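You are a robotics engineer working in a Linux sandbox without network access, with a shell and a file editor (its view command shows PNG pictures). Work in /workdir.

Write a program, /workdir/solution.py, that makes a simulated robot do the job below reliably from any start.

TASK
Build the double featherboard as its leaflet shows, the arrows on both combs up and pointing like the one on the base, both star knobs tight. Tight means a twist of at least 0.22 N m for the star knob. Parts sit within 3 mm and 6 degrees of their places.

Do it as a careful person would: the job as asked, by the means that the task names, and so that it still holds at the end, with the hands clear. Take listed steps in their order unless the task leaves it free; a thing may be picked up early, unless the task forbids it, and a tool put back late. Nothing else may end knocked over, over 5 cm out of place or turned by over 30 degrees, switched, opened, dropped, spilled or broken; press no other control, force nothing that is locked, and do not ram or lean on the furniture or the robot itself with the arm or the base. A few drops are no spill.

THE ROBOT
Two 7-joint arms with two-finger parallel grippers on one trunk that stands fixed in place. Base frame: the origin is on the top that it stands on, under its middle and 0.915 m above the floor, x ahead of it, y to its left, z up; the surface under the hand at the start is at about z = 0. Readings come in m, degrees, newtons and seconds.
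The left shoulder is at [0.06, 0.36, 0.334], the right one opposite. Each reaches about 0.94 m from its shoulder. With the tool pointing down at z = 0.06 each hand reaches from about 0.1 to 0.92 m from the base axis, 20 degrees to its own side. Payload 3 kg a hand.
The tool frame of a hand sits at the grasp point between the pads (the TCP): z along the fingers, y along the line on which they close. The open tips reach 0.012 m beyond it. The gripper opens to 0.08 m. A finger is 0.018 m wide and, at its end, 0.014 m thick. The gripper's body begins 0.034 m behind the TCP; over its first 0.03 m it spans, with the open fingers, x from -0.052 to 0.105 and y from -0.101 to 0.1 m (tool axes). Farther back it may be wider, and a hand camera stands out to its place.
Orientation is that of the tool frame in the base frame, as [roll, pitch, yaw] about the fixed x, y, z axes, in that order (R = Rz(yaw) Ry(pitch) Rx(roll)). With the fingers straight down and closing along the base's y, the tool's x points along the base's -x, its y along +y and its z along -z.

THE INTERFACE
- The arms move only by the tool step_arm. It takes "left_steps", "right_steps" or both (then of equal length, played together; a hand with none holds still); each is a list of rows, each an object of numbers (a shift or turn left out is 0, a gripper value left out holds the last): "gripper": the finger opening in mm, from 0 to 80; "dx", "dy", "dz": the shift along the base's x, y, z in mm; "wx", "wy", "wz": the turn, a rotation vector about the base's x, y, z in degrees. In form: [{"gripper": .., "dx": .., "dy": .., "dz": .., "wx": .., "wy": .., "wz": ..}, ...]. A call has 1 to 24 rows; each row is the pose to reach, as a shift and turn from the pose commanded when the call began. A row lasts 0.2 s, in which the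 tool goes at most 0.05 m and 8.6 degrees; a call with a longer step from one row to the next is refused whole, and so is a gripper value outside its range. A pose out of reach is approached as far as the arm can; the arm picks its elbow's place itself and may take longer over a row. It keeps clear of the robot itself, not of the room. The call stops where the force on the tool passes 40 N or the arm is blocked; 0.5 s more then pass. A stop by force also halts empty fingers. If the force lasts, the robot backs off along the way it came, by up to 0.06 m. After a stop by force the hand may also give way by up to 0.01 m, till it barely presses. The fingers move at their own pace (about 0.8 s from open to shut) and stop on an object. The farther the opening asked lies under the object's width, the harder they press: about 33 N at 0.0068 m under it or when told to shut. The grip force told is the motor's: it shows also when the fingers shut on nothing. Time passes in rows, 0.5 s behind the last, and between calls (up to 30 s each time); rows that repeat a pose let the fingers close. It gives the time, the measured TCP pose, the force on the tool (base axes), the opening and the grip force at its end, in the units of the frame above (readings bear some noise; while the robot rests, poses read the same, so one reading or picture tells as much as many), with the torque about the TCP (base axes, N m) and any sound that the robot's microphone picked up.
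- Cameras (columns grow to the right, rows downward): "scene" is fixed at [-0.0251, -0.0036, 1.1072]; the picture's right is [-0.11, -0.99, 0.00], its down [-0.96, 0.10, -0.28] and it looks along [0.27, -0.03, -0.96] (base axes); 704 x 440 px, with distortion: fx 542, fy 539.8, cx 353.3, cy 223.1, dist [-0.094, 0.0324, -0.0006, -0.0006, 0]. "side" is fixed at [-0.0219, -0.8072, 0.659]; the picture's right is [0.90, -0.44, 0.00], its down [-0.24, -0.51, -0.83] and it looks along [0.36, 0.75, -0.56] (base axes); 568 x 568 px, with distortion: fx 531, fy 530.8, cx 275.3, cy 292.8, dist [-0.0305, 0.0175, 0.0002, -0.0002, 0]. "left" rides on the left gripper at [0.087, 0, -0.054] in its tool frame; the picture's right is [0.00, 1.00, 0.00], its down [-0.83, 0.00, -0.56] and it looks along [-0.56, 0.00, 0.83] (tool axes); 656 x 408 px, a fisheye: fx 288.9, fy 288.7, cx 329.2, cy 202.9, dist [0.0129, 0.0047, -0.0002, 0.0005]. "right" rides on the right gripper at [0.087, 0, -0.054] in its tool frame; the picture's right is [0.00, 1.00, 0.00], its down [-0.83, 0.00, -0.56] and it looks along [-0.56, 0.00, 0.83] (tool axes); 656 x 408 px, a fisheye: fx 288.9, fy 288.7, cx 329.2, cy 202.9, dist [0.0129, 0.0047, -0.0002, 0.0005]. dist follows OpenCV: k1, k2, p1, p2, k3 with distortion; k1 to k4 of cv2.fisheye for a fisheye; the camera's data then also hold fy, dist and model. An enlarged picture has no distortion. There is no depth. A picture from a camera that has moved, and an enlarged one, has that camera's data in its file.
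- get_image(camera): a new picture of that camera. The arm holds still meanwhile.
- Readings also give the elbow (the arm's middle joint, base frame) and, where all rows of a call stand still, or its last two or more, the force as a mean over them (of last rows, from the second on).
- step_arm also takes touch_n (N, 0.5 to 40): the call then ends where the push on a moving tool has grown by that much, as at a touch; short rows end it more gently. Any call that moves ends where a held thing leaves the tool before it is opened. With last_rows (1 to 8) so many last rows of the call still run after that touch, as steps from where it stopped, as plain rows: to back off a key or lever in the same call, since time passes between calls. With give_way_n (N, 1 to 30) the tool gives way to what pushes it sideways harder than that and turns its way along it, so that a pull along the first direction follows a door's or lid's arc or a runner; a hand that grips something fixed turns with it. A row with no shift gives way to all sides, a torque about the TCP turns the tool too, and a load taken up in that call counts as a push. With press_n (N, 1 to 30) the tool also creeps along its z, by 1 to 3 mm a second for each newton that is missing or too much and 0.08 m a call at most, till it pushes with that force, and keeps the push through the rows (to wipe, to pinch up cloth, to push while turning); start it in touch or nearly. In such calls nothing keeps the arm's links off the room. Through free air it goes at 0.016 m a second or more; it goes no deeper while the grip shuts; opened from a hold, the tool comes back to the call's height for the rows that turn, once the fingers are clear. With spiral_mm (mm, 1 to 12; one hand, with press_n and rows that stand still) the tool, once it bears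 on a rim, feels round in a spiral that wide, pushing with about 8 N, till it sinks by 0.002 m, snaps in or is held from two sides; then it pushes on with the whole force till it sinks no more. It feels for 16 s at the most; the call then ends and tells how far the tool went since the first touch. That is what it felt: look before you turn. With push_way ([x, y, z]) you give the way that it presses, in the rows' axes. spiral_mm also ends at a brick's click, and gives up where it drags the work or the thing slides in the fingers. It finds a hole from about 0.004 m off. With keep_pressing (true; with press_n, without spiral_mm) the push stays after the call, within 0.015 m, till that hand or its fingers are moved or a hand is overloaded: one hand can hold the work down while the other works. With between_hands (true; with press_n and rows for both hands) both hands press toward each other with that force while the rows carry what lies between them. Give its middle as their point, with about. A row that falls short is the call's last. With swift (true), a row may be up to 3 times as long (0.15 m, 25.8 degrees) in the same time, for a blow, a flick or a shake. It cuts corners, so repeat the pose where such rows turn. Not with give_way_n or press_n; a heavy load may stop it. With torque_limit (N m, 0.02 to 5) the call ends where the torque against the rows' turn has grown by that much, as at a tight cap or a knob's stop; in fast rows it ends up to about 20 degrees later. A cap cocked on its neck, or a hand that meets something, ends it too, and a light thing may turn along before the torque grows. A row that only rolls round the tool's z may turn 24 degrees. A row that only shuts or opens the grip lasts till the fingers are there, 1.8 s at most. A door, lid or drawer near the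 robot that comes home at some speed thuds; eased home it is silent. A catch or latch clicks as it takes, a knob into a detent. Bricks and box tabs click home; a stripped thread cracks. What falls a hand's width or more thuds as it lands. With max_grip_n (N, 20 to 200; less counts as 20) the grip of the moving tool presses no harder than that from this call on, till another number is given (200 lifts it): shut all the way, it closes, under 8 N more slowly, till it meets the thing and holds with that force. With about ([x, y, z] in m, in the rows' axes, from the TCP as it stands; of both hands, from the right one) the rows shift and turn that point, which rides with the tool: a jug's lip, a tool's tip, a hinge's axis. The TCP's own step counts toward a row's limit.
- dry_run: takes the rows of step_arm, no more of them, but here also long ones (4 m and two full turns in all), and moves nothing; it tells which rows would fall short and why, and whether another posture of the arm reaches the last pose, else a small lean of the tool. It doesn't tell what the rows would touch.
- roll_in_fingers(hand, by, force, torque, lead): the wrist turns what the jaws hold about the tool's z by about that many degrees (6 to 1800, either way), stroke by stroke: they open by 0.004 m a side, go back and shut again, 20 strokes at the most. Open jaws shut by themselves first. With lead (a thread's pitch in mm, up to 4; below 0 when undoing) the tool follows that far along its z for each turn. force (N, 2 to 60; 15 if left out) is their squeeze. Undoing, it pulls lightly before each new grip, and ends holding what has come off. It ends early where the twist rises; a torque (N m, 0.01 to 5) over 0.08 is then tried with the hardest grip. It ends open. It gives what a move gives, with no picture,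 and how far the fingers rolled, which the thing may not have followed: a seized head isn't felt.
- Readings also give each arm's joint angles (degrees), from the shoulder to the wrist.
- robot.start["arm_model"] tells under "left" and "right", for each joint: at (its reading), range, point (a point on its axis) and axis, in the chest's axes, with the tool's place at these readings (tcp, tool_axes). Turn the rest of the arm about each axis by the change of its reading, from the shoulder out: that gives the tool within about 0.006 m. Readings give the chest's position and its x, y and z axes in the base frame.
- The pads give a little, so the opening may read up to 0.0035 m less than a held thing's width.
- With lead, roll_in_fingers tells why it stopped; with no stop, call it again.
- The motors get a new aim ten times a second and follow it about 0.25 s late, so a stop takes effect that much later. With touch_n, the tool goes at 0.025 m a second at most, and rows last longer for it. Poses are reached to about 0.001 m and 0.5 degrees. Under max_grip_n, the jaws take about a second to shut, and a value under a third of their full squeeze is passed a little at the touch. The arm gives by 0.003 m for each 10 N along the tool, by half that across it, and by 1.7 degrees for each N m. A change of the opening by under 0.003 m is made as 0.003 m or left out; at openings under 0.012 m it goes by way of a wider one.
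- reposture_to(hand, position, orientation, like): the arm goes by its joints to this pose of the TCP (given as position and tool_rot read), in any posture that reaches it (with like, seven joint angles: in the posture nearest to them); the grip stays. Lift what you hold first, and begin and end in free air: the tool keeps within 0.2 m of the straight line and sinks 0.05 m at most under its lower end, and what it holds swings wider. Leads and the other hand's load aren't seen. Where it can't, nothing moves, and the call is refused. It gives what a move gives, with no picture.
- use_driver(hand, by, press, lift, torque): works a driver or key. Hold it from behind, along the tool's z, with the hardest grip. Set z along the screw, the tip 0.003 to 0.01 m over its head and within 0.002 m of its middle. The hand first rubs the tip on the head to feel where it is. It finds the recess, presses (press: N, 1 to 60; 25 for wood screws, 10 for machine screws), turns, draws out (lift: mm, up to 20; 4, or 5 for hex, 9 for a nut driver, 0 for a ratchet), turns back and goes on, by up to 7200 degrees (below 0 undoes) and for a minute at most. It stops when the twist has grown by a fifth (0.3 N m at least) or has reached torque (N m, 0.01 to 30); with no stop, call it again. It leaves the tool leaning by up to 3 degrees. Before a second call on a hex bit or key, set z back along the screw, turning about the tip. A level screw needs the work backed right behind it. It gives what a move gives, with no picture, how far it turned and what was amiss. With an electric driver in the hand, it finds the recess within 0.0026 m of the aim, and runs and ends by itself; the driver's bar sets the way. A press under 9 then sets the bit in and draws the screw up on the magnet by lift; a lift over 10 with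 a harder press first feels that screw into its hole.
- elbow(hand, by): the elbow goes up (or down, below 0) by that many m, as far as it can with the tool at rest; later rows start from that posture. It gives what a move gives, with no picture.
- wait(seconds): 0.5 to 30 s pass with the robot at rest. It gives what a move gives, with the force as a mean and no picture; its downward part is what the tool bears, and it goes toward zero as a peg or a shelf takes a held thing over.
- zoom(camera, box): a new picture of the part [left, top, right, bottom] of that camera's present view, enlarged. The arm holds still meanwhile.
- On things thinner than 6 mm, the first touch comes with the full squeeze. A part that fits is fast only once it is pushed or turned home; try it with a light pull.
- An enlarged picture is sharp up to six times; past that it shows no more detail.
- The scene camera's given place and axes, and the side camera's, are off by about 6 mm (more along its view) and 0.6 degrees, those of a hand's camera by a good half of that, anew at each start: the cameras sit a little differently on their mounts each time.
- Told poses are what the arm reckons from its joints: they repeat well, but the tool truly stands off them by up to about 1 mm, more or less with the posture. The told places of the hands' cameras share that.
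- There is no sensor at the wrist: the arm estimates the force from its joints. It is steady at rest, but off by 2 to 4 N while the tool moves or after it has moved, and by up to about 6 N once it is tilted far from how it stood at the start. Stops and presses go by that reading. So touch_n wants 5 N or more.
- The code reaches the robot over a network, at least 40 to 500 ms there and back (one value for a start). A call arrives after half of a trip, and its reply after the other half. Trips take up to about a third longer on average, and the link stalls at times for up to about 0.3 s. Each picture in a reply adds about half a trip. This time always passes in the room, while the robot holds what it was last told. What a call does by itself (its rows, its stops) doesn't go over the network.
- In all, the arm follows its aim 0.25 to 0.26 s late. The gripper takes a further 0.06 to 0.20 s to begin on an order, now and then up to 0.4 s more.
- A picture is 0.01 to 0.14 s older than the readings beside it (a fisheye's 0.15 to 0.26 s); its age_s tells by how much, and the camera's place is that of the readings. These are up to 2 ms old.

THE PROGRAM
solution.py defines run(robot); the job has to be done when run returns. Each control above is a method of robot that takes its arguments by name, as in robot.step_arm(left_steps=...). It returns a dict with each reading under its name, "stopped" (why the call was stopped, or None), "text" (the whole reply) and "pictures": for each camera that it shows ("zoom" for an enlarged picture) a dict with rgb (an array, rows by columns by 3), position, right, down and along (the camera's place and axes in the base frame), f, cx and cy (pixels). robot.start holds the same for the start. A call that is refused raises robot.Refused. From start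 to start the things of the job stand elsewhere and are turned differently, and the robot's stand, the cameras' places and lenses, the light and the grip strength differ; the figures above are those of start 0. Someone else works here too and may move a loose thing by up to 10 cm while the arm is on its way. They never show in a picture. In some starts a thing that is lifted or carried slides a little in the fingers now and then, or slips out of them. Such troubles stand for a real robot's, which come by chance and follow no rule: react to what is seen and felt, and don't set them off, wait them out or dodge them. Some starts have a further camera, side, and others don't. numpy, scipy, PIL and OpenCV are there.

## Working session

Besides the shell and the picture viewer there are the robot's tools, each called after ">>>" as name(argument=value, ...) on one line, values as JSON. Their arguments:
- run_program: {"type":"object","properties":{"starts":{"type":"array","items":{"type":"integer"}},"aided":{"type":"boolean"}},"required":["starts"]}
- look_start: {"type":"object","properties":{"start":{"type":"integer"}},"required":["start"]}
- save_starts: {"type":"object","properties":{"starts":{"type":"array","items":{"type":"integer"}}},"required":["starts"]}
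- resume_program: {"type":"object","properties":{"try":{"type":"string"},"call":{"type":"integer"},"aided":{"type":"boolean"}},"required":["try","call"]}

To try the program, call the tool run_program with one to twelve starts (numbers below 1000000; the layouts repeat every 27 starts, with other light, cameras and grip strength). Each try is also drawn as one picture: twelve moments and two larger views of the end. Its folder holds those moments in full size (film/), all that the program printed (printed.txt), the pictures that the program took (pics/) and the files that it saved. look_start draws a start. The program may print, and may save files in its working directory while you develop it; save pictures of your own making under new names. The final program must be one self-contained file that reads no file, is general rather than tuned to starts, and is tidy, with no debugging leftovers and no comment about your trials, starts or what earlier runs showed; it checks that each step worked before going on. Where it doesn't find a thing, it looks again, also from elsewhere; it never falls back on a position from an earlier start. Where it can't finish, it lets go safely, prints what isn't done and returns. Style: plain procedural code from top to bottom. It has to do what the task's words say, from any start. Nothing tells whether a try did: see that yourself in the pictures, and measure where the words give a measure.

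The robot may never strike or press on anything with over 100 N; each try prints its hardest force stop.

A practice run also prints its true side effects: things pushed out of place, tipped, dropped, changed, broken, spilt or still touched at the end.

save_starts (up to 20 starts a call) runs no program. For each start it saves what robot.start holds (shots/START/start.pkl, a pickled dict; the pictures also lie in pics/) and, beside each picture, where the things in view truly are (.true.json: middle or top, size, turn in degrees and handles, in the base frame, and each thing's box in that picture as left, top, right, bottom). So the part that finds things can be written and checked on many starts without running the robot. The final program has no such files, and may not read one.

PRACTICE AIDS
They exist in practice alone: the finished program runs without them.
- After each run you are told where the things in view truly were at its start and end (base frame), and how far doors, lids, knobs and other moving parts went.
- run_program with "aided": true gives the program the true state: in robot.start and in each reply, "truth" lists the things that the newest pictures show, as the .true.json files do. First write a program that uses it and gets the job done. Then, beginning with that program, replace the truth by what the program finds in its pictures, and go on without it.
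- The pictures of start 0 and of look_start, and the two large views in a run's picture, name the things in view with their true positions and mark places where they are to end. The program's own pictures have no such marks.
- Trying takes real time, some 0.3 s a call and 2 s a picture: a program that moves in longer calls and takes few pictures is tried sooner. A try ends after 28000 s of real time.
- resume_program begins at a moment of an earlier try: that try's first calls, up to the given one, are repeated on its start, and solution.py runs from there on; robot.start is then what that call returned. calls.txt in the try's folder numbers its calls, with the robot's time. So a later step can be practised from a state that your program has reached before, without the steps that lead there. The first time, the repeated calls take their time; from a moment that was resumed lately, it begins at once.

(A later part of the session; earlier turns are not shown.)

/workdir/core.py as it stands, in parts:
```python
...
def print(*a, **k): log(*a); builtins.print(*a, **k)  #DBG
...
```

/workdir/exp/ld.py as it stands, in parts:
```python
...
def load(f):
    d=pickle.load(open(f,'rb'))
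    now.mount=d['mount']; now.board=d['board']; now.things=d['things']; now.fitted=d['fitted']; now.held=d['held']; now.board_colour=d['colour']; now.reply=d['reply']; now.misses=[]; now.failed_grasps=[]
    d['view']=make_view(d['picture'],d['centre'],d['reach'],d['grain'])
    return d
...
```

View /workdir/viz/a.png

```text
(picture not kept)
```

```bash
cd /workdir; cat src/h_plan.py src/i_hand.py
```

```text
# ---------------------------------------------------------------- planning
# A grip says how a hand holds a part: its kind, its pose T in the tool frame, and the width between the fingers.

TOP_COMB = PLATE + COMB + SPACER

# The places on the base, in the leaflet's order. The upper comb leans its weight a little back onto the spacers.
PLACES = [Record(name=name, kind=name.split()[-1], spot=np.array(spot)) for name, spot in (
    ("lower comb", (0, 0, PLATE)),
    ("first spacer", (0, STUD_Y, PLATE + COMB)), ("second spacer", (0, -STUD_Y, PLATE + COMB)),
    ("upper comb", (-0.0009, 0, TOP_COMB)),
    ("first washer", (0, STUD_Y, TOP_COMB + COMB)), ("second washer", (0, -STUD_Y, TOP_COMB + COMB)),
    ("first knob", (0, -STUD_Y, TOP_COMB + COMB + WASHER)), ("second knob", (0, STUD_Y, TOP_COMB + COMB + WASHER)))]
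UPPER_COMB, KNOBS = PLACES[3], PLACES[6:]

THREAD_START = STUD_TOP - 0.005
HUB, KNOB_HEAD = 0.0192, mm_block(-20, 20, -20, 20, 12, 24)
HOVER = 0.08
LEANS = (0, 10, -10, 22, -22, 28, 35, -35, -42, -48)
RESTS = {"comb": (0, 180), "spacer": (0, 90), "washer": (0,), "knob": (0, 90, 180)}


def across(first, step):
    return [turn(UP, a)[:, 0] for a in range(first, 180, step)]


# Where the fingers may close on a part: point, direction, width, how far the TCP may stand back from the point, a cost.
PINCHES = {
    "comb": [((0.0145, y, 0.007), (1, 0, 0), 0.056, (0.009, 0.0115), 1000 * abs(y))
             for y in (0, -0.03, 0.03, -0.052, 0.052)]
    + [((x, 0, 0.007), UP, COMB, (0.002, 0.007), 60) for x in (0, 0.028)],
    "spacer": [((0, 0, 0.01), way, 0.022, (0.007, 0.0095), 0) for way in across(0, 15)]
    + [((0, 0, 0.01), UP, SPACER, (0.005, 0.008), 60)],
    "washer": [((0, 0, 0.001), way, 0.024, (0.007, 0.0135), 0) for way in across(0, 15)],
    "knob": [((0, 0, 0.018), way, 0.0355, (0.003, 0.0085), 0) for way in across(30, 60)]
    + [((0, 0, 0.018), way, 0.039, (0.003, 0.0085), 40) for way in across(0, 60)]
    + [((0, 0, 0.002), way, HUB, (0.005, 0.008), 40) for way in across(0, 30)]}


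def base_pose():
    if not lying("base"):
        raise Trouble("the base is not where it was")
    return lying("base")[0].T


def backed(T, distance):
    return T @ pose([0, 0, -distance])


def right_way_up(kind, T, up=UP):
    """A ring has no top and no front: of its equal poses, the one with z most nearly up and y across that."""
    if kind not in RINGS:
        return T
    z = T[:3, 2] * (1 if T[:3, 2] @ up >= 0 else -1)
    y = unit(np.cross(z, [1, 0, 0]) if angle(z, up) < 8 else np.cross(up, z))
    axes = np.c_[np.cross(y, z), y, z]
    return pose(middle_of(kind, T) - axes @ SHAPES[kind].middle, axes)


def grip_at(kind, T, pinch, axes, blocks):
    """The best grip on a part at T for a hand with these axes that closes on that pinch, or None."""
    point, _, width, backs, _ = pinch
    around = blocks + [(T @ KNOB_HEAD[0], KNOB_HEAD[1])] * (width == HUB)
    # Leaning fingers that stand on the ground reach a flat part only with their low corner.
    slope = axes[:, 0] @ T[:3, 2]
    ways = [(k, aside) for k in range(len(backs)) for aside in (0, -0.004, 0.004, -0.007, 0.007)
            if backs[k] < FINGERTIP or 0.009 * abs(slope) - aside * slope < 0.0008]
    poses, options = [pose(apply(T, point) + axes @ [aside, 0, -backs[k]], axes) for k, aside in ways], []
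    room_when_shut = tool_clearance(poses, hand_balls(width), blocks) + 0.001
    for spare in (0.018, 0.008):
        balls = hand_balls(min(width + spare, WIDEST))
        for (k, aside), at, room in zip(ways, poses, np.minimum(tool_clearance(poses, balls, around), room_when_shut)):
            cost = 60 * k + 8000 * abs(aside) + 5000 * (0.018 - spare) + 20000 * max(0, 0.005 - room)
            options += [(cost, at, spare, backs[k], balls)] if room > 0.0012 else []
    points, shut = apply(T, SHAPES[kind].edges[::2, :3]), hand_balls(width + 0.004)
    for cost, at, spare, back, balls in cheapest_first(options)[:4]:
        way_in = tool_clearance([backed(at, d) for d in (0.02, 0.05, HOVER)], balls, blocks)
        if (way_in > (0.002, 0.004, 0.012)).all() and ball_gaps(points, apply(at, shut[:, :3]), shut[:, 3]).min() > 0:
            return Record(kind=kind, T=inverse(at) @ T, width=width, opening=width + spare, cost=cost,
                          feels=back > FINGERTIP)
    return None


def grips_on(kind, T, blocks):
    """The grips that an open hand can take on a part at T, the best first; each has its cost and its opening."""
    grips, blocks = [], [one for one in blocks if distance_to_blocks(T[None, :3, 3], [one])[0] < 0.25]
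    for pinch in PINCHES[kind]:
        way = T[:3, :3] @ pinch[1]
        for y, lean in itertools.product((way, -way) if abs(way[2]) < 0.35 else (), LEANS):
            z = unit(y * y[2] - UP)
            grip = grip_at(kind, T, pinch, np.c_[np.cross(y, z), y, z] @ turn([0, 1, 0], -lean), blocks)
            if grip:
                grip.cost += pinch[4] + 2 * abs(lean)
                grips.append(grip)
    return sorted(grips, key=lambda grip: grip.cost)


FREE_GRIPS = {kind: grips_on(kind, pose(UP), []) for kind in ("comb", "knob")}


def tool_for(grip, place, yaw):
    """The tool's pose that has a part at its place, or a knob at the start of its thread. A comb fixes the yaw."""
    T = base_pose() @ pose(np.r_[place.spot[:2], THREAD_START] if grip.kind == "knob" else place.spot)
    if grip.kind != "comb":
        T = pose(T[:3, 3], turn(UP, yaw + 90 - heading(grip.T[1, :3])))
    return T @ inverse(grip.T)


def viewpoint_for(grip, place, seat):
    """The tool's pose from which the camera sees both the part in the hand and the studs."""
    height = STUD_TOP + 0.022 - (THREAD_START if grip.kind == "knob" else place.spot[2])
    return shifted(seat, base_pose()[:3, :3] @ [0.09 * (grip.kind == "comb"), 0, height])


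def hides_base(hand, grip, at):
    """Whether the part in a hand at that pose keeps its camera from seeing the base's arrow."""
    arrow_rim, camera = apply(base_pose(), BASE_ARROW[:, :3]), (at @ now.seat[hand])[:3, 3]
    return behind_shape(arrow_rim, camera, grip.kind, at @ grip.T, 0.002).mean() > 0.6


def plan_fitting(hand, grip, place, near):
    """How a hand with that grip best brings the part to its place, or None."""
    lean = angle(grip.T[:3, 2], -UP)
    if lean > (9 if grip.kind == "knob" else 36):
        return None
    blocks, balls, plans = obstacles(level=True), hand_balls(min(grip.width + 0.012, WIDEST)), []
    for yaw in (0,) if grip.kind == "comb" else (0, 30, -30, 60, -60, 90, -90, 135, -135, 180):
        if plans and abs(yaw) > abs(plans[0].yaw) + 30:
            break
        seat = tool_for(grip, place, yaw)
        viewpoint = viewpoint_for(grip, place, seat)
        drops = np.array([0] if grip.kind == "knob" else [0, 0.002, 0.004, 0.006, 0.008])
        room = tool_clearance([shifted(seat, drop * UP) for drop in drops], balls, blocks)
        if grip.kind == "knob":
            full_turn = [tool_for(grip, place, a) for a in range(0, 360, 20)]
            room = room.clip(max=tool_clearance(full_turn, balls, blocks).min())
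        prices = np.where(room > 0.0008, 12000 * drops + 15000 * np.maximum(0, 0.004 - room), np.inf)
        can_see = tool_clearance([viewpoint], balls, blocks)[0] > 0.015 and not hides_base(hand, grip, viewpoint)
        if np.isfinite(prices.min()) and can_see:
            found = best_posture(hand, [viewpoint, seat], blocks, near)
            if found:
                plans.append(Record(cost=found[0] + prices.min() + 0.7 * abs(yaw) + lean, posture=found[1],
                                    yaw=yaw, drop=drops[prices.argmin()]))
    return cheapest(plans)


def plan_meeting(giver, grip, theirs, near):
    """The postures in which two hands best meet, pointing at each other, with a part between them. Or None."""
    taker, blocks, plans = other(giver), obstacles(), []
    for y, spin in itertools.product((0, -0.14, 0.14), range(5, 360, 90)):
        middle = np.array([now.board[0, 3] + 0.06, y, 0.23])
        at = pose(middle, turn([1, 0, 0], -90 * MIRROR[giver]) @ turn(UP, spin))
        at_theirs = at @ grip.T @ inverse(theirs.T)
        rooms = [tool_clearance([T], cover_with(held), blocks)[0] for T, held in ((at, grip), (at_theirs, theirs))]
        if min(rooms) < 0.025:
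            continue
        giving = best_posture(giver, [at, backed(at, HOVER)], blocks, near)
        taking = giving and best_posture(taker, [backed(at_theirs, HOVER), at_theirs], blocks, joints(taker))
        if taking:
            cost = giving[0] + taking[0] + 500 * max(0, 0.15 - abs(y - base_pose()[1, 3]))
            plans.append(Record(cost=cost, giving=giving[1], taking=taking[1], grip=theirs))
    return cheapest(plans)


def plan_handover(giver, grip, place, near):
    """How a part that is held from below best goes over to the other hand, so that this one can fit it. Or None."""
    if angle(grip.T[:3, 2], UP) > 36 or grip.kind not in FREE_GRIPS:
        return None
    mine, options = hand_balls(min(grip.width + 0.018, WIDEST)), []
    for theirs in FREE_GRIPS[grip.kind]:
        if options and theirs.cost > options[0][1].cost + 25:
            break
        balls = hand_balls(min(theirs.opening, WIDEST))
        centres = np.array([apply(backed(grip.T @ inverse(theirs.T), d), balls[:, :3]) for d in (0, 0.02)])
        if (ball_gaps(centres, mine[:, :3], mine[:, 3]) - balls[:, 3]).min() > 0.004:
            fitting = plan_fitting(other(giver), theirs, place, joints(other(giver)))
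            if fitting:
                options.append((fitting.cost + theirs.cost, theirs))
    for cost, theirs in cheapest_first(options):
        meeting = plan_meeting(giver, grip, theirs, near)
        if meeting:
            meeting.cost += cost
            return meeting
    return None


def free_spots(kind, start):
    """Spots on the kit board with room for a part: away from other things and the arms' columns, and near start."""
    grid = np.array(list(itertools.product(np.linspace(-0.1, 0.1, 9), np.linspace(-0.32, 0.32, 25), [BOARD_TOP])))
    spots = apply(now.board, grid)
    room = distance_to_blocks(spots + 0.004 * UP, obstacles()[2:]) - (0.04 if kind == "comb" else 0.02)
    from_base = np.linalg.norm((spots - base_pose()[:3, 3])[:, :2], axis=1)
    from_column = np.min([np.linalg.norm((spots - SHOULDER[hand])[:, :2], axis=1) for hand in HANDS], 0)
    cost = (np.linalg.norm((spots - start)[:, :2], axis=1) + 2 * np.abs(grid[:, 0] + 0.01)
            + 8 * np.maximum(0, 0.05 - room) + 3 * np.maximum(0, 0.2 - from_base)
            + 5 * np.maximum(0, 0.32 - from_column))
    chosen = []
    for k in np.argsort(cost):
        if room[k] > 0.005 and from_base[k] > 0.14 and all(apart(spots[k], spot) > 0.055 for spot in chosen):
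            chosen.append(spots[k])
    return chosen[:8]


def effort_to_stand_up(kind, T, blocks):
    """What it costs a hand to get at a part on its side, leaning far over its top end so as to stand it up."""
    costs = [np.inf]
    for top, hand in itertools.product((T[:3, 2], -T[:3, 2])[:1 + (kind == "spacer")], HANDS):
        at = pose(middle_of(kind, T) + 0.01 * UP, tool_axes(heading(top), LEANS[-1]))
        if tool_clearance([at, backed(at, HOVER)], hand_balls(0.05), blocks).min() > 0.005:
            costs += (best_posture(hand, [backed(at, HOVER), at], blocks, joints(hand)) or [])[:1]
    return min(costs)


def plan_setting_down(hand, grip, rest, near, slack=15):
    """How a hand best puts a part on the kit board, tilted by about that angle of rest. Or None."""
    blocks, balls = obstacles(), hand_balls(min(grip.width + 0.012, WIDEST))
    tilts = {lean: angle((tool_axes(0, lean) @ grip.T[:3, :3])[:, 2], UP) for lean in (0, *range(-48, 36, 4), 35)}
    misses = {lean: abs((min(tilt, 180 - tilt) if grip.kind in RINGS else tilt) - rest) for lean, tilt in tilts.items()}
    leans = sorted((lean for lean in misses if misses[lean] <= slack), key=lambda lean: misses[lean] + 0.2 * abs(lean))
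    spots = free_spots(grip.kind, tool_at(hand, near)[:3, 3]) if leans else []
    for lean, spot in itertools.product(leans[:1] + leans[2::2], spots):
        plans = []
        for yaw in range(-135, 181, 45):
            T = lay(grip.kind, tool_axes(yaw, lean) @ grip.T[:3, :3], spot)
            poses = [shifted(T @ inverse(grip.T), drop * UP) for drop in (0, 0.003, 0.006)]
            poses = [at for at, room in zip(poses, tool_clearance(poses, balls, blocks)) if room > 0.0008]
            if poses and distance_to_blocks(apply(T, SHAPES[grip.kind].edges[::4, :3]), blocks[2:]).min() > 0.008:
                found = best_posture(hand, [shifted(poses[0], HOVER * UP), poses[0]], blocks, near)
                cost = found[0] + (effort_to_stand_up(grip.kind, T, blocks) if rest == 90 else 0) if found else np.inf
                if np.isfinite(cost):
                    plans.append(Record(cost=cost + 6 * misses[lean], posture=found[1], at=poses[0], T=T))
        if plans:
            return cheapest(plans)
    return None


def plan_picking(thing, place):
    """The best hand, grip and posture for a part: to fit it, to pass it to the other hand, or to put it down better."""
    T, blocks = right_way_up(thing.kind, thing.T), obstacles(but=thing)
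    grips = grips_on(thing.kind, T, blocks)
    sequels = [(plan_fitting, place), (plan_handover, place)] if thing.kind == place.kind else []
    sequels += [(plan_setting_down, rest) for rest in RESTS[thing.kind]]
    starts = {}
    for awkward, (plan_sequel, aim) in itertools.product((False, True), sequels):
        plans = []
        for number, grip in enumerate(grips):
            if (grip.cost > 200) != awkward:
                continue
            if plans and grip.cost > plans[0].grip.cost + 35:
                break
            at = T @ inverse(grip.T)
            for hand in HANDS:
                if any(tried == hand and is_close(at, where) for tried, where in now.failed_grasps):
                    continue
                if (number, hand) not in starts:
                    starts[number, hand] = best_posture(hand, [backed(at, HOVER), at], blocks, joints(hand))
                start = starts[number, hand]
                if start and all(grip.cost + start[0] < plan.first_cost + 50 for plan in plans):
                    sequel = plan_sequel(hand, grip, aim, start[1])
                    if sequel:
                        plans.append(Record(first_cost=grip.cost + start[0], cost=grip.cost + start[0] + sequel.cost,
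                                            hand=hand, grip=grip, posture=start[1], at=at, sequel=plan_sequel))
        if plans:
            return cheapest(plans)
    if now.failed_grasps:
        now.failed_grasps = []
        return plan_picking(thing, place)
    raise NoRoom(f"no hand can take the {thing.kind} at {T[:3, 3].round(3)}")


def plan_pushing(thing, way, distance, blocks):
    """How the shut fingers of a hand best push a part that far along that way; one on edge is pushed over. Or None."""
    points, middle = apply(thing.T, SHAPES[thing.kind].edges[:, :3]), middle_of(thing.kind, thing.T)
    bottom, top = points[:, 2].min(), points[:, 2].max()
    heights = np.arange(top - 0.02 if top - bottom > 0.04 else bottom + 0.002, max(top - 0.007, bottom + 0.003), 0.006)
    asides = (0, 0.012, -0.012, 0.022, -0.022) if thing.kind == "comb" else (0,)
    across_way, balls, options = np.cross(UP, way), hand_balls(0.002), []
    for height, aside in itertools.product(heights, asides):
        ahead = (np.abs((points - middle) @ across_way - aside) < 0.017) & (points[:, 2] > height - 0.003)
        if not ahead.any() or len(options) > 5:
            continue
        start = middle + aside * across_way - (((middle - points[ahead]) @ way).max() + 0.023) * way
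        for yaw, lean in itertools.product((0, 90, 180, 270), (0, 20, -20, -35)):
            at = pose([*start[:2], height + FINGERTIP + 0.003 * (lean != 0)], tool_axes(heading(way) + yaw, lean))
            stations = [shifted(at, HOVER * UP), at, shifted(at, (distance + 0.009) * way)]
            path = [shifted(at, d * way) for d in np.arange(0, distance + 0.01, 0.008)]
            path += [shifted(T, z * UP) for T in stations[1:] for z in (0.02, 0.05, HOVER)]
            starts_clear = tool_clearance([at], balls, blocks_of([thing]))[0] > 0.002
            if starts_clear and tool_clearance(path, balls, blocks).min() > 0.001:
                options.append((4000 * abs(aside) + 2 * abs(lean), stations))
    plans = []
    for (cost, stations), hand in itertools.product(cheapest_first(options)[:4], HANDS):
        found = best_posture(hand, stations, blocks, joints(hand))
        if found:
            plans.append(Record(cost=cost + found[0] / 2, hand=hand, posture=found[1], at=stations[1],
                                way=way, distance=distance))
    return cheapest(plans)


def plan_shoving(thing):
    """How a part that no hand can take is best pushed to where one can, or at least to more room. Or None."""
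    kind, options, plans = thing.kind, [], []
    blocks = [one for one in obstacles(but=thing) if distance_to_blocks(thing.T[None, :3, 3], [one])[0] < 0.4]
    points = apply(thing.T, SHAPES[kind].edges[::3, :3]) + 0.005 * UP
    on_edge = kind == "comb" and abs(thing.T[2, 2]) < 0.5
    distances = (0.04, 0.08, 0.125) if kind == "comb" else (0.025, 0.05, 0.09)
    for bearing, distance in itertools.product(range(0, 360, 30), distances):
        way = base_pose()[:3, :3] @ turn(UP, bearing)[:, 0]
        path = points + np.arange(0, distance + 0.001, 0.005)[:, None, None] * way
        rooms = np.array([distance_to_blocks(path, [one]).min(1) for one in blocks])
        if (rooms.min(1) > np.minimum(rooms[:, 0], 0.003) - 0.002).all():
            end = apply(inverse(now.board), middle_of(kind, thing.T) + distance * way)
            off_board = (np.abs(end[:2]) > BOARD_SIZE[:2] / 2 - 0.02).any()
            squareness = 10 * abs(way @ thing.T[:3, 2]) if on_edge else 4 * np.abs(way @ thing.T[:3, :2]).max()
            gain = 3000 * min(0.03, rooms[2:, -1].min()) + 100 * squareness * (kind == "comb")
            options.append((400 * distance + 150 * off_board - gain, way, distance))
    for cost, way, distance in cheapest_first(options):
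        plan = len(plans) < 4 and plan_pushing(thing, way, distance, blocks)
        if plan:
            grips = [] if on_edge else grips_on(kind, right_way_up(kind, shifted(thing.T, distance * way)), blocks)
            plan.cost += cost + min([250] + [grip.cost for grip in grips])
            plans.append(plan)
    return cheapest(plans)


# ---------------------------------------------------------------- handling parts

def look_closely(hand, thing):
    """Measures a part anew from the hand that hovers over it, unless others hide it. Tells whether it is there."""
    kind, others = thing.kind, known(but=thing)
    middle = middle_of(kind, thing.T)
    view = view_of(hand, middle, SHAPES[kind].radius + 0.03)
    if visible_edges(view, kind, thing.T, others)[3] < 0.3:
        dbg('hover hidden')  #DBG
        return True
    if kind == "comb":
        merit, T = fit_large(view, kind, thing.T, others)
    else:
        merit, T = identify(view, kind, view_pixels(view, middle), 0.018, others, WAYS[kind][0], earlier=[thing.T])
    flip = np.diag([1, 1, 1] if T[2, 2] > 0 else [1, -1, -1])
    for ground in surfaces(middle_of(kind, T), UP, SHAPES[kind].radius * 0.8, others):
        on_ground = inverse(ground) @ T
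        flat = ground @ lay(kind, upright(on_ground[:3, :3] @ flip) @ flip, middle_of(kind, on_ground) * [1, 1, 0])
        if turn_between(flat, T) < 8 and abs(middle_of(kind, flat)[2] - middle_of(kind, T)[2]) < 0.004:
            T = refine(view, kind, flat, [8, 8, 0.1, 0.1, 0.1, 10], ground[:3, :3], (8, 5, 3, 2, 2), others)
            break
    dbg('hover', hand, kind, f'{merit:.2f}', 'then', f'{support(view, kind, T, others):.2f}', 'colour', has_its_colour(view, kind, T, others), 'at', middle_of(kind, T), 'moved', 1000 * (middle_of(kind, T) - middle_of(kind, thing.T)), 'tilt', round(angle(T[:3, 2], UP))); draw(view, [(kind, T, others)], 'hover')  #DBG
    thing.T = T
    twins = [one for one in others if one.kind == kind and apart(middle_of(kind, one.T), middle_of(kind, T)) < 0.01]
    return merit > FAIR[kind] and not twins


def slid_poses(picture, kind, start, at):
    """The poses into which a part can have slid or turned in a hand that is at that pose; the best matches first."""
    grain, step, most = (0.0007, 1.5, 21) if kind == "comb" else (0.0004, 5, 45)
    view, matches = make_view(picture, middle_of(kind, start), SHAPES[kind].radius + 0.025, grain), []
    slips = np.array(list(itertools.product(range(-16, 17), [0], range(-12, 13)))) @ at[:3, :3].T / 1000
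    for degrees in np.arange(-most, most + 1, step):
        T = at @ pose(axes=turn([0, 1, 0], degrees)) @ inverse(at) @ start
        points, _, normals, share = visible_edges(view, kind, T)
        if len(points) > 15:
            match = (sample(view.soft, view_pixels(view, points + slips[:, None])) * doubled(normals)).sum(-1).mean(1)
            matches.append((match.max() * min(1.0, share / 0.5), shifted(T, slips[match.argmax()])))
    return [T for _, T in best_first(matches)]


def look_at_held(hand):
    """Measures how the part sits in the fingers now, for it may have slid. Tells whether that could be seen."""
    settle()
    grip, at = now.held[hand], tool(hand)
    kind, expected = grip.kind, at @ grip.T
    view = view_of(hand, middle_of(kind, expected), SHAPES[kind].radius + 0.015)
    slack = [2, 0.5, 2, 4 if kind == "washer" else 1, 6, 2]

    def fitted(guess):
        T = refine(view, kind, guess, slack, at[:3, :3], searches=(12, 8, 5, 3, 2, 2))
        return support(view, kind, T), T

    merit, T = fitted(expected)
    first = merit  #DBG
    if merit < SURE:
        guesses = [guess for guess in slid_poses(view.picture, kind, T, at)
                   if kind != "washer" or has_its_colour(view, kind, guess, ())]
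        merit, T = best_of([(merit + 0.08, T)] + [fitted(guess) for guess in [T] + guesses[:6]])
    dbg('held', hand, kind, f'{first:.2f} {merit:.2f}', 'shift', 1000 * (middle_of(kind, T) - middle_of(kind, expected)) @ at[:3, :3], 'turn', Rotation.from_matrix(T[:3, :3] @ expected[:3, :3].T).as_rotvec(degrees=True) @ at[:3, :3]); draw(view, [(kind, T, ())], 'held')  #DBG
    if merit > 0.3:
        grip.T = right_way_up(kind, inverse(at) @ T, -UP)
    return merit > 0.2


def is_near(hand, T, posture):
    """Whether a short straight move brings the hand to that pose and about to that posture."""
    return is_close(tool(hand), T) and joint_distance(joints(hand), posture) < 40


def feel_toward(hand, T):
    """Moves gently to T. Tells whether the hand got there without meeting anything."""
    for _ in range(2):
        if not slide(hand, T, stride=0.003, rest=1, touch_n=8):
            return True
    return apart(tool(hand)[:3, 3], T[:3, 3]) < 0.003


def lower(hand, by, touch, stride=0.0015):
    """Lowers the hand by that much, or till it touches. Tells whether it touched."""
    return by > 0 and bool(slide(hand, shifted(tool(hand), -by * UP), stride=stride, rest=1, touch_n=touch))


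def rise(hand, height):
    if tool(hand)[2, 3] < height:
        glide(hand, shifted(tool(hand), (height - tool(hand)[2, 3]) * UP), stride=0.015)


def grasp(hand, grip, at):
    """From the pose that hovers over it, goes to a part and shuts the fingers on it."""
    set_grip(hand, grip.opening)
    glide(hand, backed(at, HOVER))
    glide(hand, backed(at, 0.025))
    settle()
    arrived = feel_toward(hand, at)
    if arrived:
        lower(hand, 0.009 * grip.feels, touch=6, stride=0.0005)
        set_grip(hand, 0)
    dbg('grasp', hand, grip.kind, arrived, 'opening', opening(hand), 'off', 1000 * (inverse(tool(hand)) @ at)[:3, 3])  #DBG
    if not arrived or not -0.0045 < opening(hand) - grip.width < 0.0045:
        set_grip(hand, grip.opening)
        glide(hand, backed(at, HOVER))
        raise Trouble(f"the {hand} hand got no proper hold of a {grip.kind}")
    short_by = (inverse(tool(hand)) @ at)[:3, 3]
    now.held[hand] = Record(kind=grip.kind, width=opening(hand), T=shifted(grip.T, short_by * [1, 0, 1]))


def release(hand, spare=0.012):
    grip, now.held[hand] = now.held[hand], None
    set_grip(hand, grip.width + spare)


def pick_up(thing, place):
    """Takes a part from the bench and lifts it. Returns the hand."""
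    now.spot, plan = middle_of(thing.kind, thing.T), None
    try:
        plan = plan_picking(thing, place)
        for _ in range(3):
            dbg('plan', plan.hand, thing.kind, plan.sequel.__name__, 'lean', round(angle(plan.at[:3, 2], -UP)), 'yaw', round(heading(plan.at[:3, 1]) - 90), 'cost', round(plan.grip.cost), round(plan.cost))  #DBG
            travel(plan.hand, plan.posture)
            if not look_closely(plan.hand, thing):
                raise Trouble(f"the {thing.kind} is not where it was")
            plan = plan_picking(thing, place)
            if is_near(plan.hand, backed(plan.at, HOVER), plan.posture):
                break
        else:
            travel(plan.hand, plan.posture)
        grasp(plan.hand, plan.grip, plan.at)
    except Trouble as trouble:
        now.failed_grasps += [(plan.hand, plan.at)] if plan else []
        now.misses += [] if isinstance(trouble, Refusal) else [now.spot]
        raise
    finally:
        forget(thing)
    rise(plan.hand, plan.at[2, 3] + 0.02)
    glide(plan.hand, backed(plan.at, HOVER), stride=0.015)
    return plan.hand


def shove(thing):
    """Pushes a part with the shut fingers to where a hand can take it."""
    plan = plan_shoving(thing)
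    if plan is None:
        raise Trouble(f"the {thing.kind} can neither be taken nor pushed clear")
    dbg('shove', plan.hand, thing.kind, plan.way * plan.distance, 'lean', round(angle(plan.at[:3, 2], -UP)), 'at', plan.at[:3, 3])  #DBG
    hand = plan.hand
    travel(hand, plan.posture)
    set_grip(hand, 0)
    glide(hand, shifted(plan.at, 0.03 * UP))
    feel_toward(hand, plan.at)
    lower(hand, 0.009 * (thing.kind == "washer"), touch=6, stride=0.0005)
    slide(hand, shifted(tool(hand), (plan.distance + 0.009) * plan.way), stride=0.004, touch_n=14)
    now.spot = middle_of(thing.kind, thing.T) + plan.distance * plan.way
    slide(hand, shifted(tool(hand), 0.003 * UP - 0.005 * plan.way))
    rise(hand, plan.at[2, 3] + HOVER)


def hand_over(giver, plan):
    """Passes the part to the other hand. Returns that hand."""
    taker, grip = other(giver), now.held[giver]
    travel(giver, plan.giving)
    set_grip(taker, plan.grip.opening)
    follow_way(taker, plan.taking)
    look_at_held(giver)
    at = tool(giver) @ grip.T @ inverse(plan.grip.T)
    if not is_near(taker, backed(at, HOVER), plan.taking):
        found = best_posture(taker, [backed(at, HOVER), at], obstacles(), joints(taker))
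        follow_way(taker, found[1] if found else plan.taking)
    grasp(taker, plan.grip, at)
    release(giver, 0.018)
    glide(giver, backed(tool(giver), HOVER))
    return taker


def put_down(hand):
    """Puts the part in a hand on a free spot of the kit board, upright if that can be done."""
    grip = now.held[hand]
    look_at_held(hand)
    ways = [(rest, 18) for rest in RESTS[grip.kind]] + [(0, 180)]
    plan = next(filter(None, (plan_setting_down(hand, grip, rest, joints(hand), slack) for rest, slack in ways)), None)
    if plan is None:
        raise Trouble(f"there is no spot for the {grip.kind} in the {hand} hand")
    dbg('put down', hand, grip.kind, 'tilt', round(angle(plan.T[:3, 2], UP)), 'at', middle_of(grip.kind, plan.T), 'lean', round(angle(plan.at[:3, 2], -UP)))  #DBG
    travel(hand, plan.posture)
    glide(hand, shifted(plan.at, 0.02 * UP))
    if not lower(hand, 0.016, touch=8, stride=0.003):
        lower(hand, 0.008, touch=6, stride=0.0006)
    T = tool(hand) @ grip.T
    release(hand)
    add_thing(grip.kind, T, 1.0)
    glide(hand, backed(tool(hand), 0.03))
    rise(hand, plan.at[2, 3] + HOVER)
```

```bash
cd /workdir; cat src/k_run.py
```

```text
# ---------------------------------------------------------------- the job

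HALVES = {"left": (-0.025, 0.19, BOARD_TOP), "right": (-0.025, -0.25, BOARD_TOP)}


def begin(robot):
    now.robot, now.reply, now.is_still, now.random = robot, robot.start, True, np.random.default_rng(0)
    now.held, now.things, now.fitted, now.tight, now.comb_off = dict.fromkeys(HANDS), [], {}, set(), 0.0
    now.board, now.board_colour, now.spot, now.misses, now.failed_grasps = None, {}, None, [], []
    now.mount = {camera: np.eye(4) for camera in robot.start["pictures"]}
    now.first = {camera: label(picture, camera) for camera, picture in robot.start["pictures"].items()}
    now.seat = {hand: inverse(tool(hand)) @ camera_pose(now.first[hand]) for hand in HANDS}


def survey():
    """Finds the kit board, then looks over each half of it with the hand of that side."""
    calibrated = {hand: calibrate(hand, now.first[hand]) for hand in HANDS}
    now.board = find_board(now.first.values())
    if now.board is None:
        for hand in HANDS:
            slide(hand, shifted(tool(hand), [0, -0.12 * MIRROR[hand], 0.08]), touch_n=10)
        now.board = find_board([photo(camera) for camera in now.first])
    if now.board is None:
        raise DeadEnd("the kit board is not to be seen")
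    now.spot = now.board[:3, 3]
    for hand, centre in HALVES.items():
        overlook([hand], apply(now.board, centre), 0.45)
        if not calibrated[hand]:
            calibrate(hand, photo(hand))
        scan(hand, apply(now.board, centre), 0.22)


def look_on_top(hand, target):
    """Notes the small parts that are missing, if they have come down on the large ones round the target."""
    if any(missing(kind) > 0 for kind in SMALL):
        find_small(view_of(hand, target, 0.13), target, 0.1, thorough=True, on_top=True)


def look_round(target, distance, reach, yaw=0, slant=0, thorough=False):
    """Looks afresh at what lies within reach of the target, on loose combs too. Returns the hand that looked."""
    hand = overlook(HANDS, target, distance, yaw, slant)
    scan(hand, target, reach, thorough)
    for comb in lying("comb"):
        if apart(comb.T[:3, 3], target) < reach:
            look_on_top(hand, middle_of("comb", comb.T))
    return hand


def weed_out():
    """Has a nearer look at each spacer that was only faintly seen, for from afar a corner may pass for one."""
    for thing in lying("spacer"):
        if thing.merit < SURE:
            now.spot, thing.merit = middle_of(thing.kind, thing.T), SURE
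            if not look_closely(overlook(HANDS, now.spot, 0.19, slant=20), thing):
                forget(thing)
                now.misses += [now.spot] * 2


def look_over_base(place, yaw=0, slant=25):
    """Looks closely at the base: whether the part for a place is on, how the top comb lies, what lies loose on top."""
    target = apply(base_pose(), [0, 0, place.spot[2]])
    hand = overlook(HANDS, target, 0.26, yaw, slant)
    inspect(hand, place)
    for comb in [comb for comb in PLACES if comb.kind == "comb" and comb.name in now.fitted][-1:]:
        merit, T, _ = look_at_place(hand, comb)
        now.fitted[comb.name].T = T if merit > FAIR["comb"] else now.fitted[comb.name].T
    look_on_top(hand, target)
    if missing("comb") > 0:
        find_comb_on_base(hand, base_pose())
    dbg('on top', hand, [(t.kind, (1000 * middle_of(t.kind, t.T)).round().astype(int).tolist(), round(angle(t.T[:3, 2], UP)), round(float(t.merit), 2)) for t in now.things if np.linalg.norm(t.T[:3, 3] - target) < 0.15])  #DBG


def search(kind, place):
    """Looks over the bench, ever more closely and from other sides, till all parts of this kind have turned up."""
    wide = [(centre, 0.45, 0.22, 0, 0, False) for centre in HALVES.values()]
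    outer = [((x, y, 0), 0.4, 0.2, 0, 0, False) for x, y in ((-0.2, 0), (-0.05, -0.5), (0, 0.45))]
    close = [((-0.02, y, BOARD_TOP), 0.33, 0.17, yaw, 15, True) for yaw in (60, -60) for y in (0, -0.28, 0.28)]
    for centre, distance, reach, yaw, slant, thorough in wide + outer + close:
        if missing(kind) <= 0:
            return
        if (centre, distance, reach, yaw, slant, thorough) == close[0]:
            now.misses = []
        try:
            look_round(apply(now.board, centre), distance, reach, yaw, slant, thorough)
            weed_out()
            if missing(kind) > 0 and lying("base") and abs(centre[1]) < 0.1:
                look_over_base(place, 2 * yaw, 2 * slant)
                weed_out()
        except Trouble as trouble:
            print("Looking on, as", trouble)
    if not lying(kind) and place.name not in now.fitted:
        raise DeadEnd(f"no {kind} is to be found")


def in_the_way_of(place):
    """The loose parts that lie where a part, or the fingers that bring it, have to go."""
    x, y, z = 1000 * place.spot
    bounds = (-42, 71, -80, 80, -5) if place.kind == "comb" else (x - 38, x + 38, y - 38, y + 38, z + 1)
    space = mm_block(*bounds, 200)
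    to_base = inverse(base_pose())
    return [thing for thing in now.things if thing.kind != "base"
            and distance_to_blocks(apply(to_base @ thing.T, SHAPES[thing.kind].edges[:, :3]), [space]).min() < 0.002]


def bring_part(place):
    """Picks up the part for a place and fits it. One that is in the way, or lies badly, is put down better instead."""
    weed_out()
    search("base", place)
    if not in_the_way_of(place):
        search(place.kind, place)
    if place.name in now.fitted:
        return
    thing = (in_the_way_of(place) + lying(place.kind))[0]
    try:
        hand = pick_up(thing, place)
    except NoRoom as trouble:
        shove(thing)
        raise Trouble(f"{trouble}, so it was pushed")
    for _ in range(2):
        grip = now.held[hand]
        if grip.kind != place.kind or in_the_way_of(place):
            break
        plan = plan_fitting(hand, grip, place, joints(hand))
        if plan:
            return fit(hand, place, plan)
        plan = plan_handover(hand, grip, place, joints(hand))
        if not plan:
            break
        hand = hand_over(hand, plan)
    put_down(hand)


def free_hands():
    """Lifts the hands clear of the work and puts down what they hold."""
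    for hand in sorted(HANDS, key=lambda hand: now.held[hand] is not None):
        if not now.held[hand] and opening(hand) < 0.03:
            set_grip(hand, 0.03)
        if tool(hand)[2, 2] > -0.5 and not now.held[hand]:
            slide(hand, backed(tool(hand), 0.05), touch_n=10)
        rise(hand, 0.135)
        if now.held[hand]:
            put_down(hand)


def take_stock(place):
    """After some trouble: frees the hands and looks at what lies where it happened."""
    target, bases = np.r_[now.spot[:2], BOARD_TOP], lying("base")
    free_hands()
    hand = look_round(target, 0.38, 0.19, thorough=missing("comb") > 0)
    if bases and not lying("base") and missing("comb") > 0:
        find_comb_on_base(hand, bases[0].T)
        confirm_large(hand, "base", bases[0].T)
    search("base", place)
    if apart(base_pose()[:3, 3], target) < 0.2:
        look_over_base(place)


def attempt(step, place):
    """Takes a step of the work at a place. After a trouble it takes stock, till that goes well."""
    for task in [step] + [take_stock] * 5:
        try:
            return task(place)
        except Trouble as trouble:
            print(f"At the {place.name}: {trouble}")
    raise DeadEnd(f"there is no way to go on with the {place.name}")


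def work_at(place):
    """Works at a place till it is done."""
    for _ in range(14):
        attempt(tighten if place.name in now.fitted else bring_part, place)
        if place.name in (now.tight if place.kind == "knob" else now.fitted):
            return
    raise DeadEnd(f"the {place.name} kept going wrong")


def let_go():
    """Sets down what the hands still hold, just where they are."""
    for hand in HANDS:
        if now.held[hand]:
            lower(hand, tool(hand)[2, 3], touch=6, stride=0.004)
            release(hand)
            rise(hand, tool(hand)[2, 3] + HOVER)


def finish():
    """Leaves both hands empty and clear of the work."""
    for step in (free_hands, let_go, lambda: park("left"), lambda: park("right")):
        try:
            step()
        except Trouble as trouble:
            print("While clearing the hands:", trouble)


def run(robot):
    begin(robot)
    try:
        survey()
        for place in PLACES[:-1]:
            work_at(place)
        for _ in range(3):
            if now.comb_off > 0.002:
                attempt(true_up, KNOBS[0])
                work_at(KNOBS[0])
        work_at(KNOBS[1])
        # Tightening the second knob may have eased the first.
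        work_at(KNOBS[0])
    except Exception as reason:
        print("Stopping:", reason)
        if not isinstance(reason, (Trouble, DeadEnd)): print(__import__('traceback').format_exc())  #DBG
    if now.board is not None:
        finish()
    dbg('crept', np.percentile([c[0] for c in now.crept], [50, 90, 100]), np.percentile([c[1] for c in now.crept], [50, 90, 100]), len(now.crept))  #DBG
    undone = [f"the {place.name} is not fitted" for place in PLACES if place.name not in now.fitted]
    undone += [f"the {place.name} is not tight" for place in KNOBS if place.name not in now.tight]
    undone += ["the upper comb is not centred"] if now.comb_off > 0.003 else []
    print("Not done: " + ", ".join(undone) if undone else "The featherboard is built and both knobs are tight.")
```

```bash
cd /workdir; ls shots | tr '\n' ' '; ls shots/0 shots/0/pics 2>/dev/null; python3 - <<'E'
import json,glob
f=sorted(glob.glob('shots/*/pics/*scene*.true.json'))[0]
d=json.load(open(f))
print(f, type(d))
for t in (d if isinstance(d,list) else d.get('things',d)):
    if 'leaf' in str(t) or 'board' in str(t): print(t)
E
cat exp/res186.py; cat exp/ld.py; ls runs/052_start239/pics | head -50
```

```text
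0 1 10 11 12 128 13 14 15 16 17 18 19 2 20 21 22 23 24 25 26 3 4 5 6 7 8 9 shots/0:
pics
start.pkl

shots/0/pics:
000_left.json
000_left.png
000_left.true.json
000_right.json
000_right.png
000_right.true.json
000_scene.json
000_scene.png
000_scene.true.json
000_side.json
000_side.png
000_side.true.json
shots/0/pics/000_scene.true.json <class 'dict'>
{'name': 'maple featherboard comb', 'centre': [0.285, 0.234, 0.027], 'size': [0.152, 0.056, 0.014], 'yaw': -90.0, 'tilt': 0, 'foot_top_z': [0.02, 0.034], 'box': [185, 223, 259, 258]}
{'name': 'maple featherboard comb', 'centre': [0.415, 0.234, 0.027], 'size': [0.152, 0.056, 0.014], 'yaw': -90.0, 'tilt': 180, 'foot_top_z': [0.02, 0.034], 'box': [184, 166, 257, 199]}
{'name': 'trivet leaflet', 'centre': [0.631, -0.2, 0.133], 'size': [0.42, 0.193, 0.265], 'yaw': -90.0, 'tilt': 0, 'foot_top_z': [0.0, 0.265], 'box': [312, -7, 523, 128]}
{'name': 'featherboard leaflet', 'centre': [0.638, 0.24, 0.133], 'size': [0.42, 0.193, 0.265], 'yaw': -91.0, 'tilt': 0, 'foot_top_z': [0.0, 0.265], 'box': [75, -4, 311, 142]}
{'name': 'blue kit board', 'centre': [0.36, 0.0, 0.01], 'size': [0.76, 0.31, 0.02], 'yaw': -90.0, 'tilt': 0, 'foot_top_z': [0.0, 0.02], 'box': [155, 119, 517, 287]}
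{'name': 'featherboard base', 'centre': [0.287, 0.0, 0.051], 'size': [0.17, 0.074, 0.079], 'yaw': -90.0, 'tilt': 0, 'foot_top_z': [0.012, 0.091], 'box': [293, 205, 377, 251]}
def run(robot):
    d = pickle.load(open('/workdir/runs/043_start186/v018_177_hover.pkl', 'rb'))
    pics = {c: robot.get_image(camera=c)["pictures"][c] for c in ("left", "right", "scene")}
    r = robot.wait(seconds=0.5)
    robot.start.update(r); robot.start["pictures"] = pics
    begin(robot)
    now.mount.update(d['mount']); now.board = d['board']; now.fitted = d['fitted']; now.board_colour = d['colour']
    now.things = [t for t in d['things'] if t.kind != 'comb']
    now.spot = np.array([0.4151, -0.1442, 0.2])
    try:
        attempt(take_stock, UPPER_COMB)
        work_at(UPPER_COMB)
    except (Trouble, DeadEnd) as reason:
        print("Stopping:", reason)
    finish()
    print(list(now.fitted))
import sys,pickle,glob,numpy as np,cv2
sys.path.insert(0,'/workdir')
import core
from core import *
np.set_printoptions(precision=2,suppress=True,linewidth=200)
def load(f):
    d=pickle.load(open(f,'rb'))
    now.mount=d['mount']; now.board=d['board']; now.things=d['things']; now.fitted=d['fitted']; now.held=d['held']; now.board_colour=d['colour']; now.reply=d['reply']; now.misses=[]; now.failed_grasps=[]
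    d['view']=make_view(d['picture'],d['centre'],d['reach'],d['grain'])
    return d
def show(view,items):
    im=np.clip(255*(view.image/np.percentile(view.image,99.5))**0.8,0,255).astype(np.uint8)[:,:,::-1].copy()
    for kind,T,others in items:
        for u in visible_edges(view,kind,T,others)[1]: cv2.circle(im,tuple(u.round().astype(int)),1,(0,0,255),-1)
    return im
000_left.json
000_left.png
000_right.json
000_right.png
000_scene.json
000_scene.png
000_side.json
000_side.png
005_left.json
005_left.png
006_zoom.json
006_zoom.png
007_zoom.json
007_zoom.png
008_zoom.json
008_zoom.png
009_zoom.json
009_zoom.png
011_zoom.json
011_zoom.png
012_zoom.json
012_zoom.png
013_zoom.json
013_zoom.png
018_right.json
018_right.png
019_zoom.json
019_zoom.png
020_zoom.json
020_zoom.png
022_zoom.json
022_zoom.png
023_zoom.json
023_zoom.png
028_zoom.json
028_zoom.png
042_zoom.json
042_zoom.png
043_right.json
043_right.png
056_right.json
056_right.png
057_right.json
057_right.png
063_right.json
063_right.png
064_right.json
064_right.png
069_zoom.json
069_zoom.png
```

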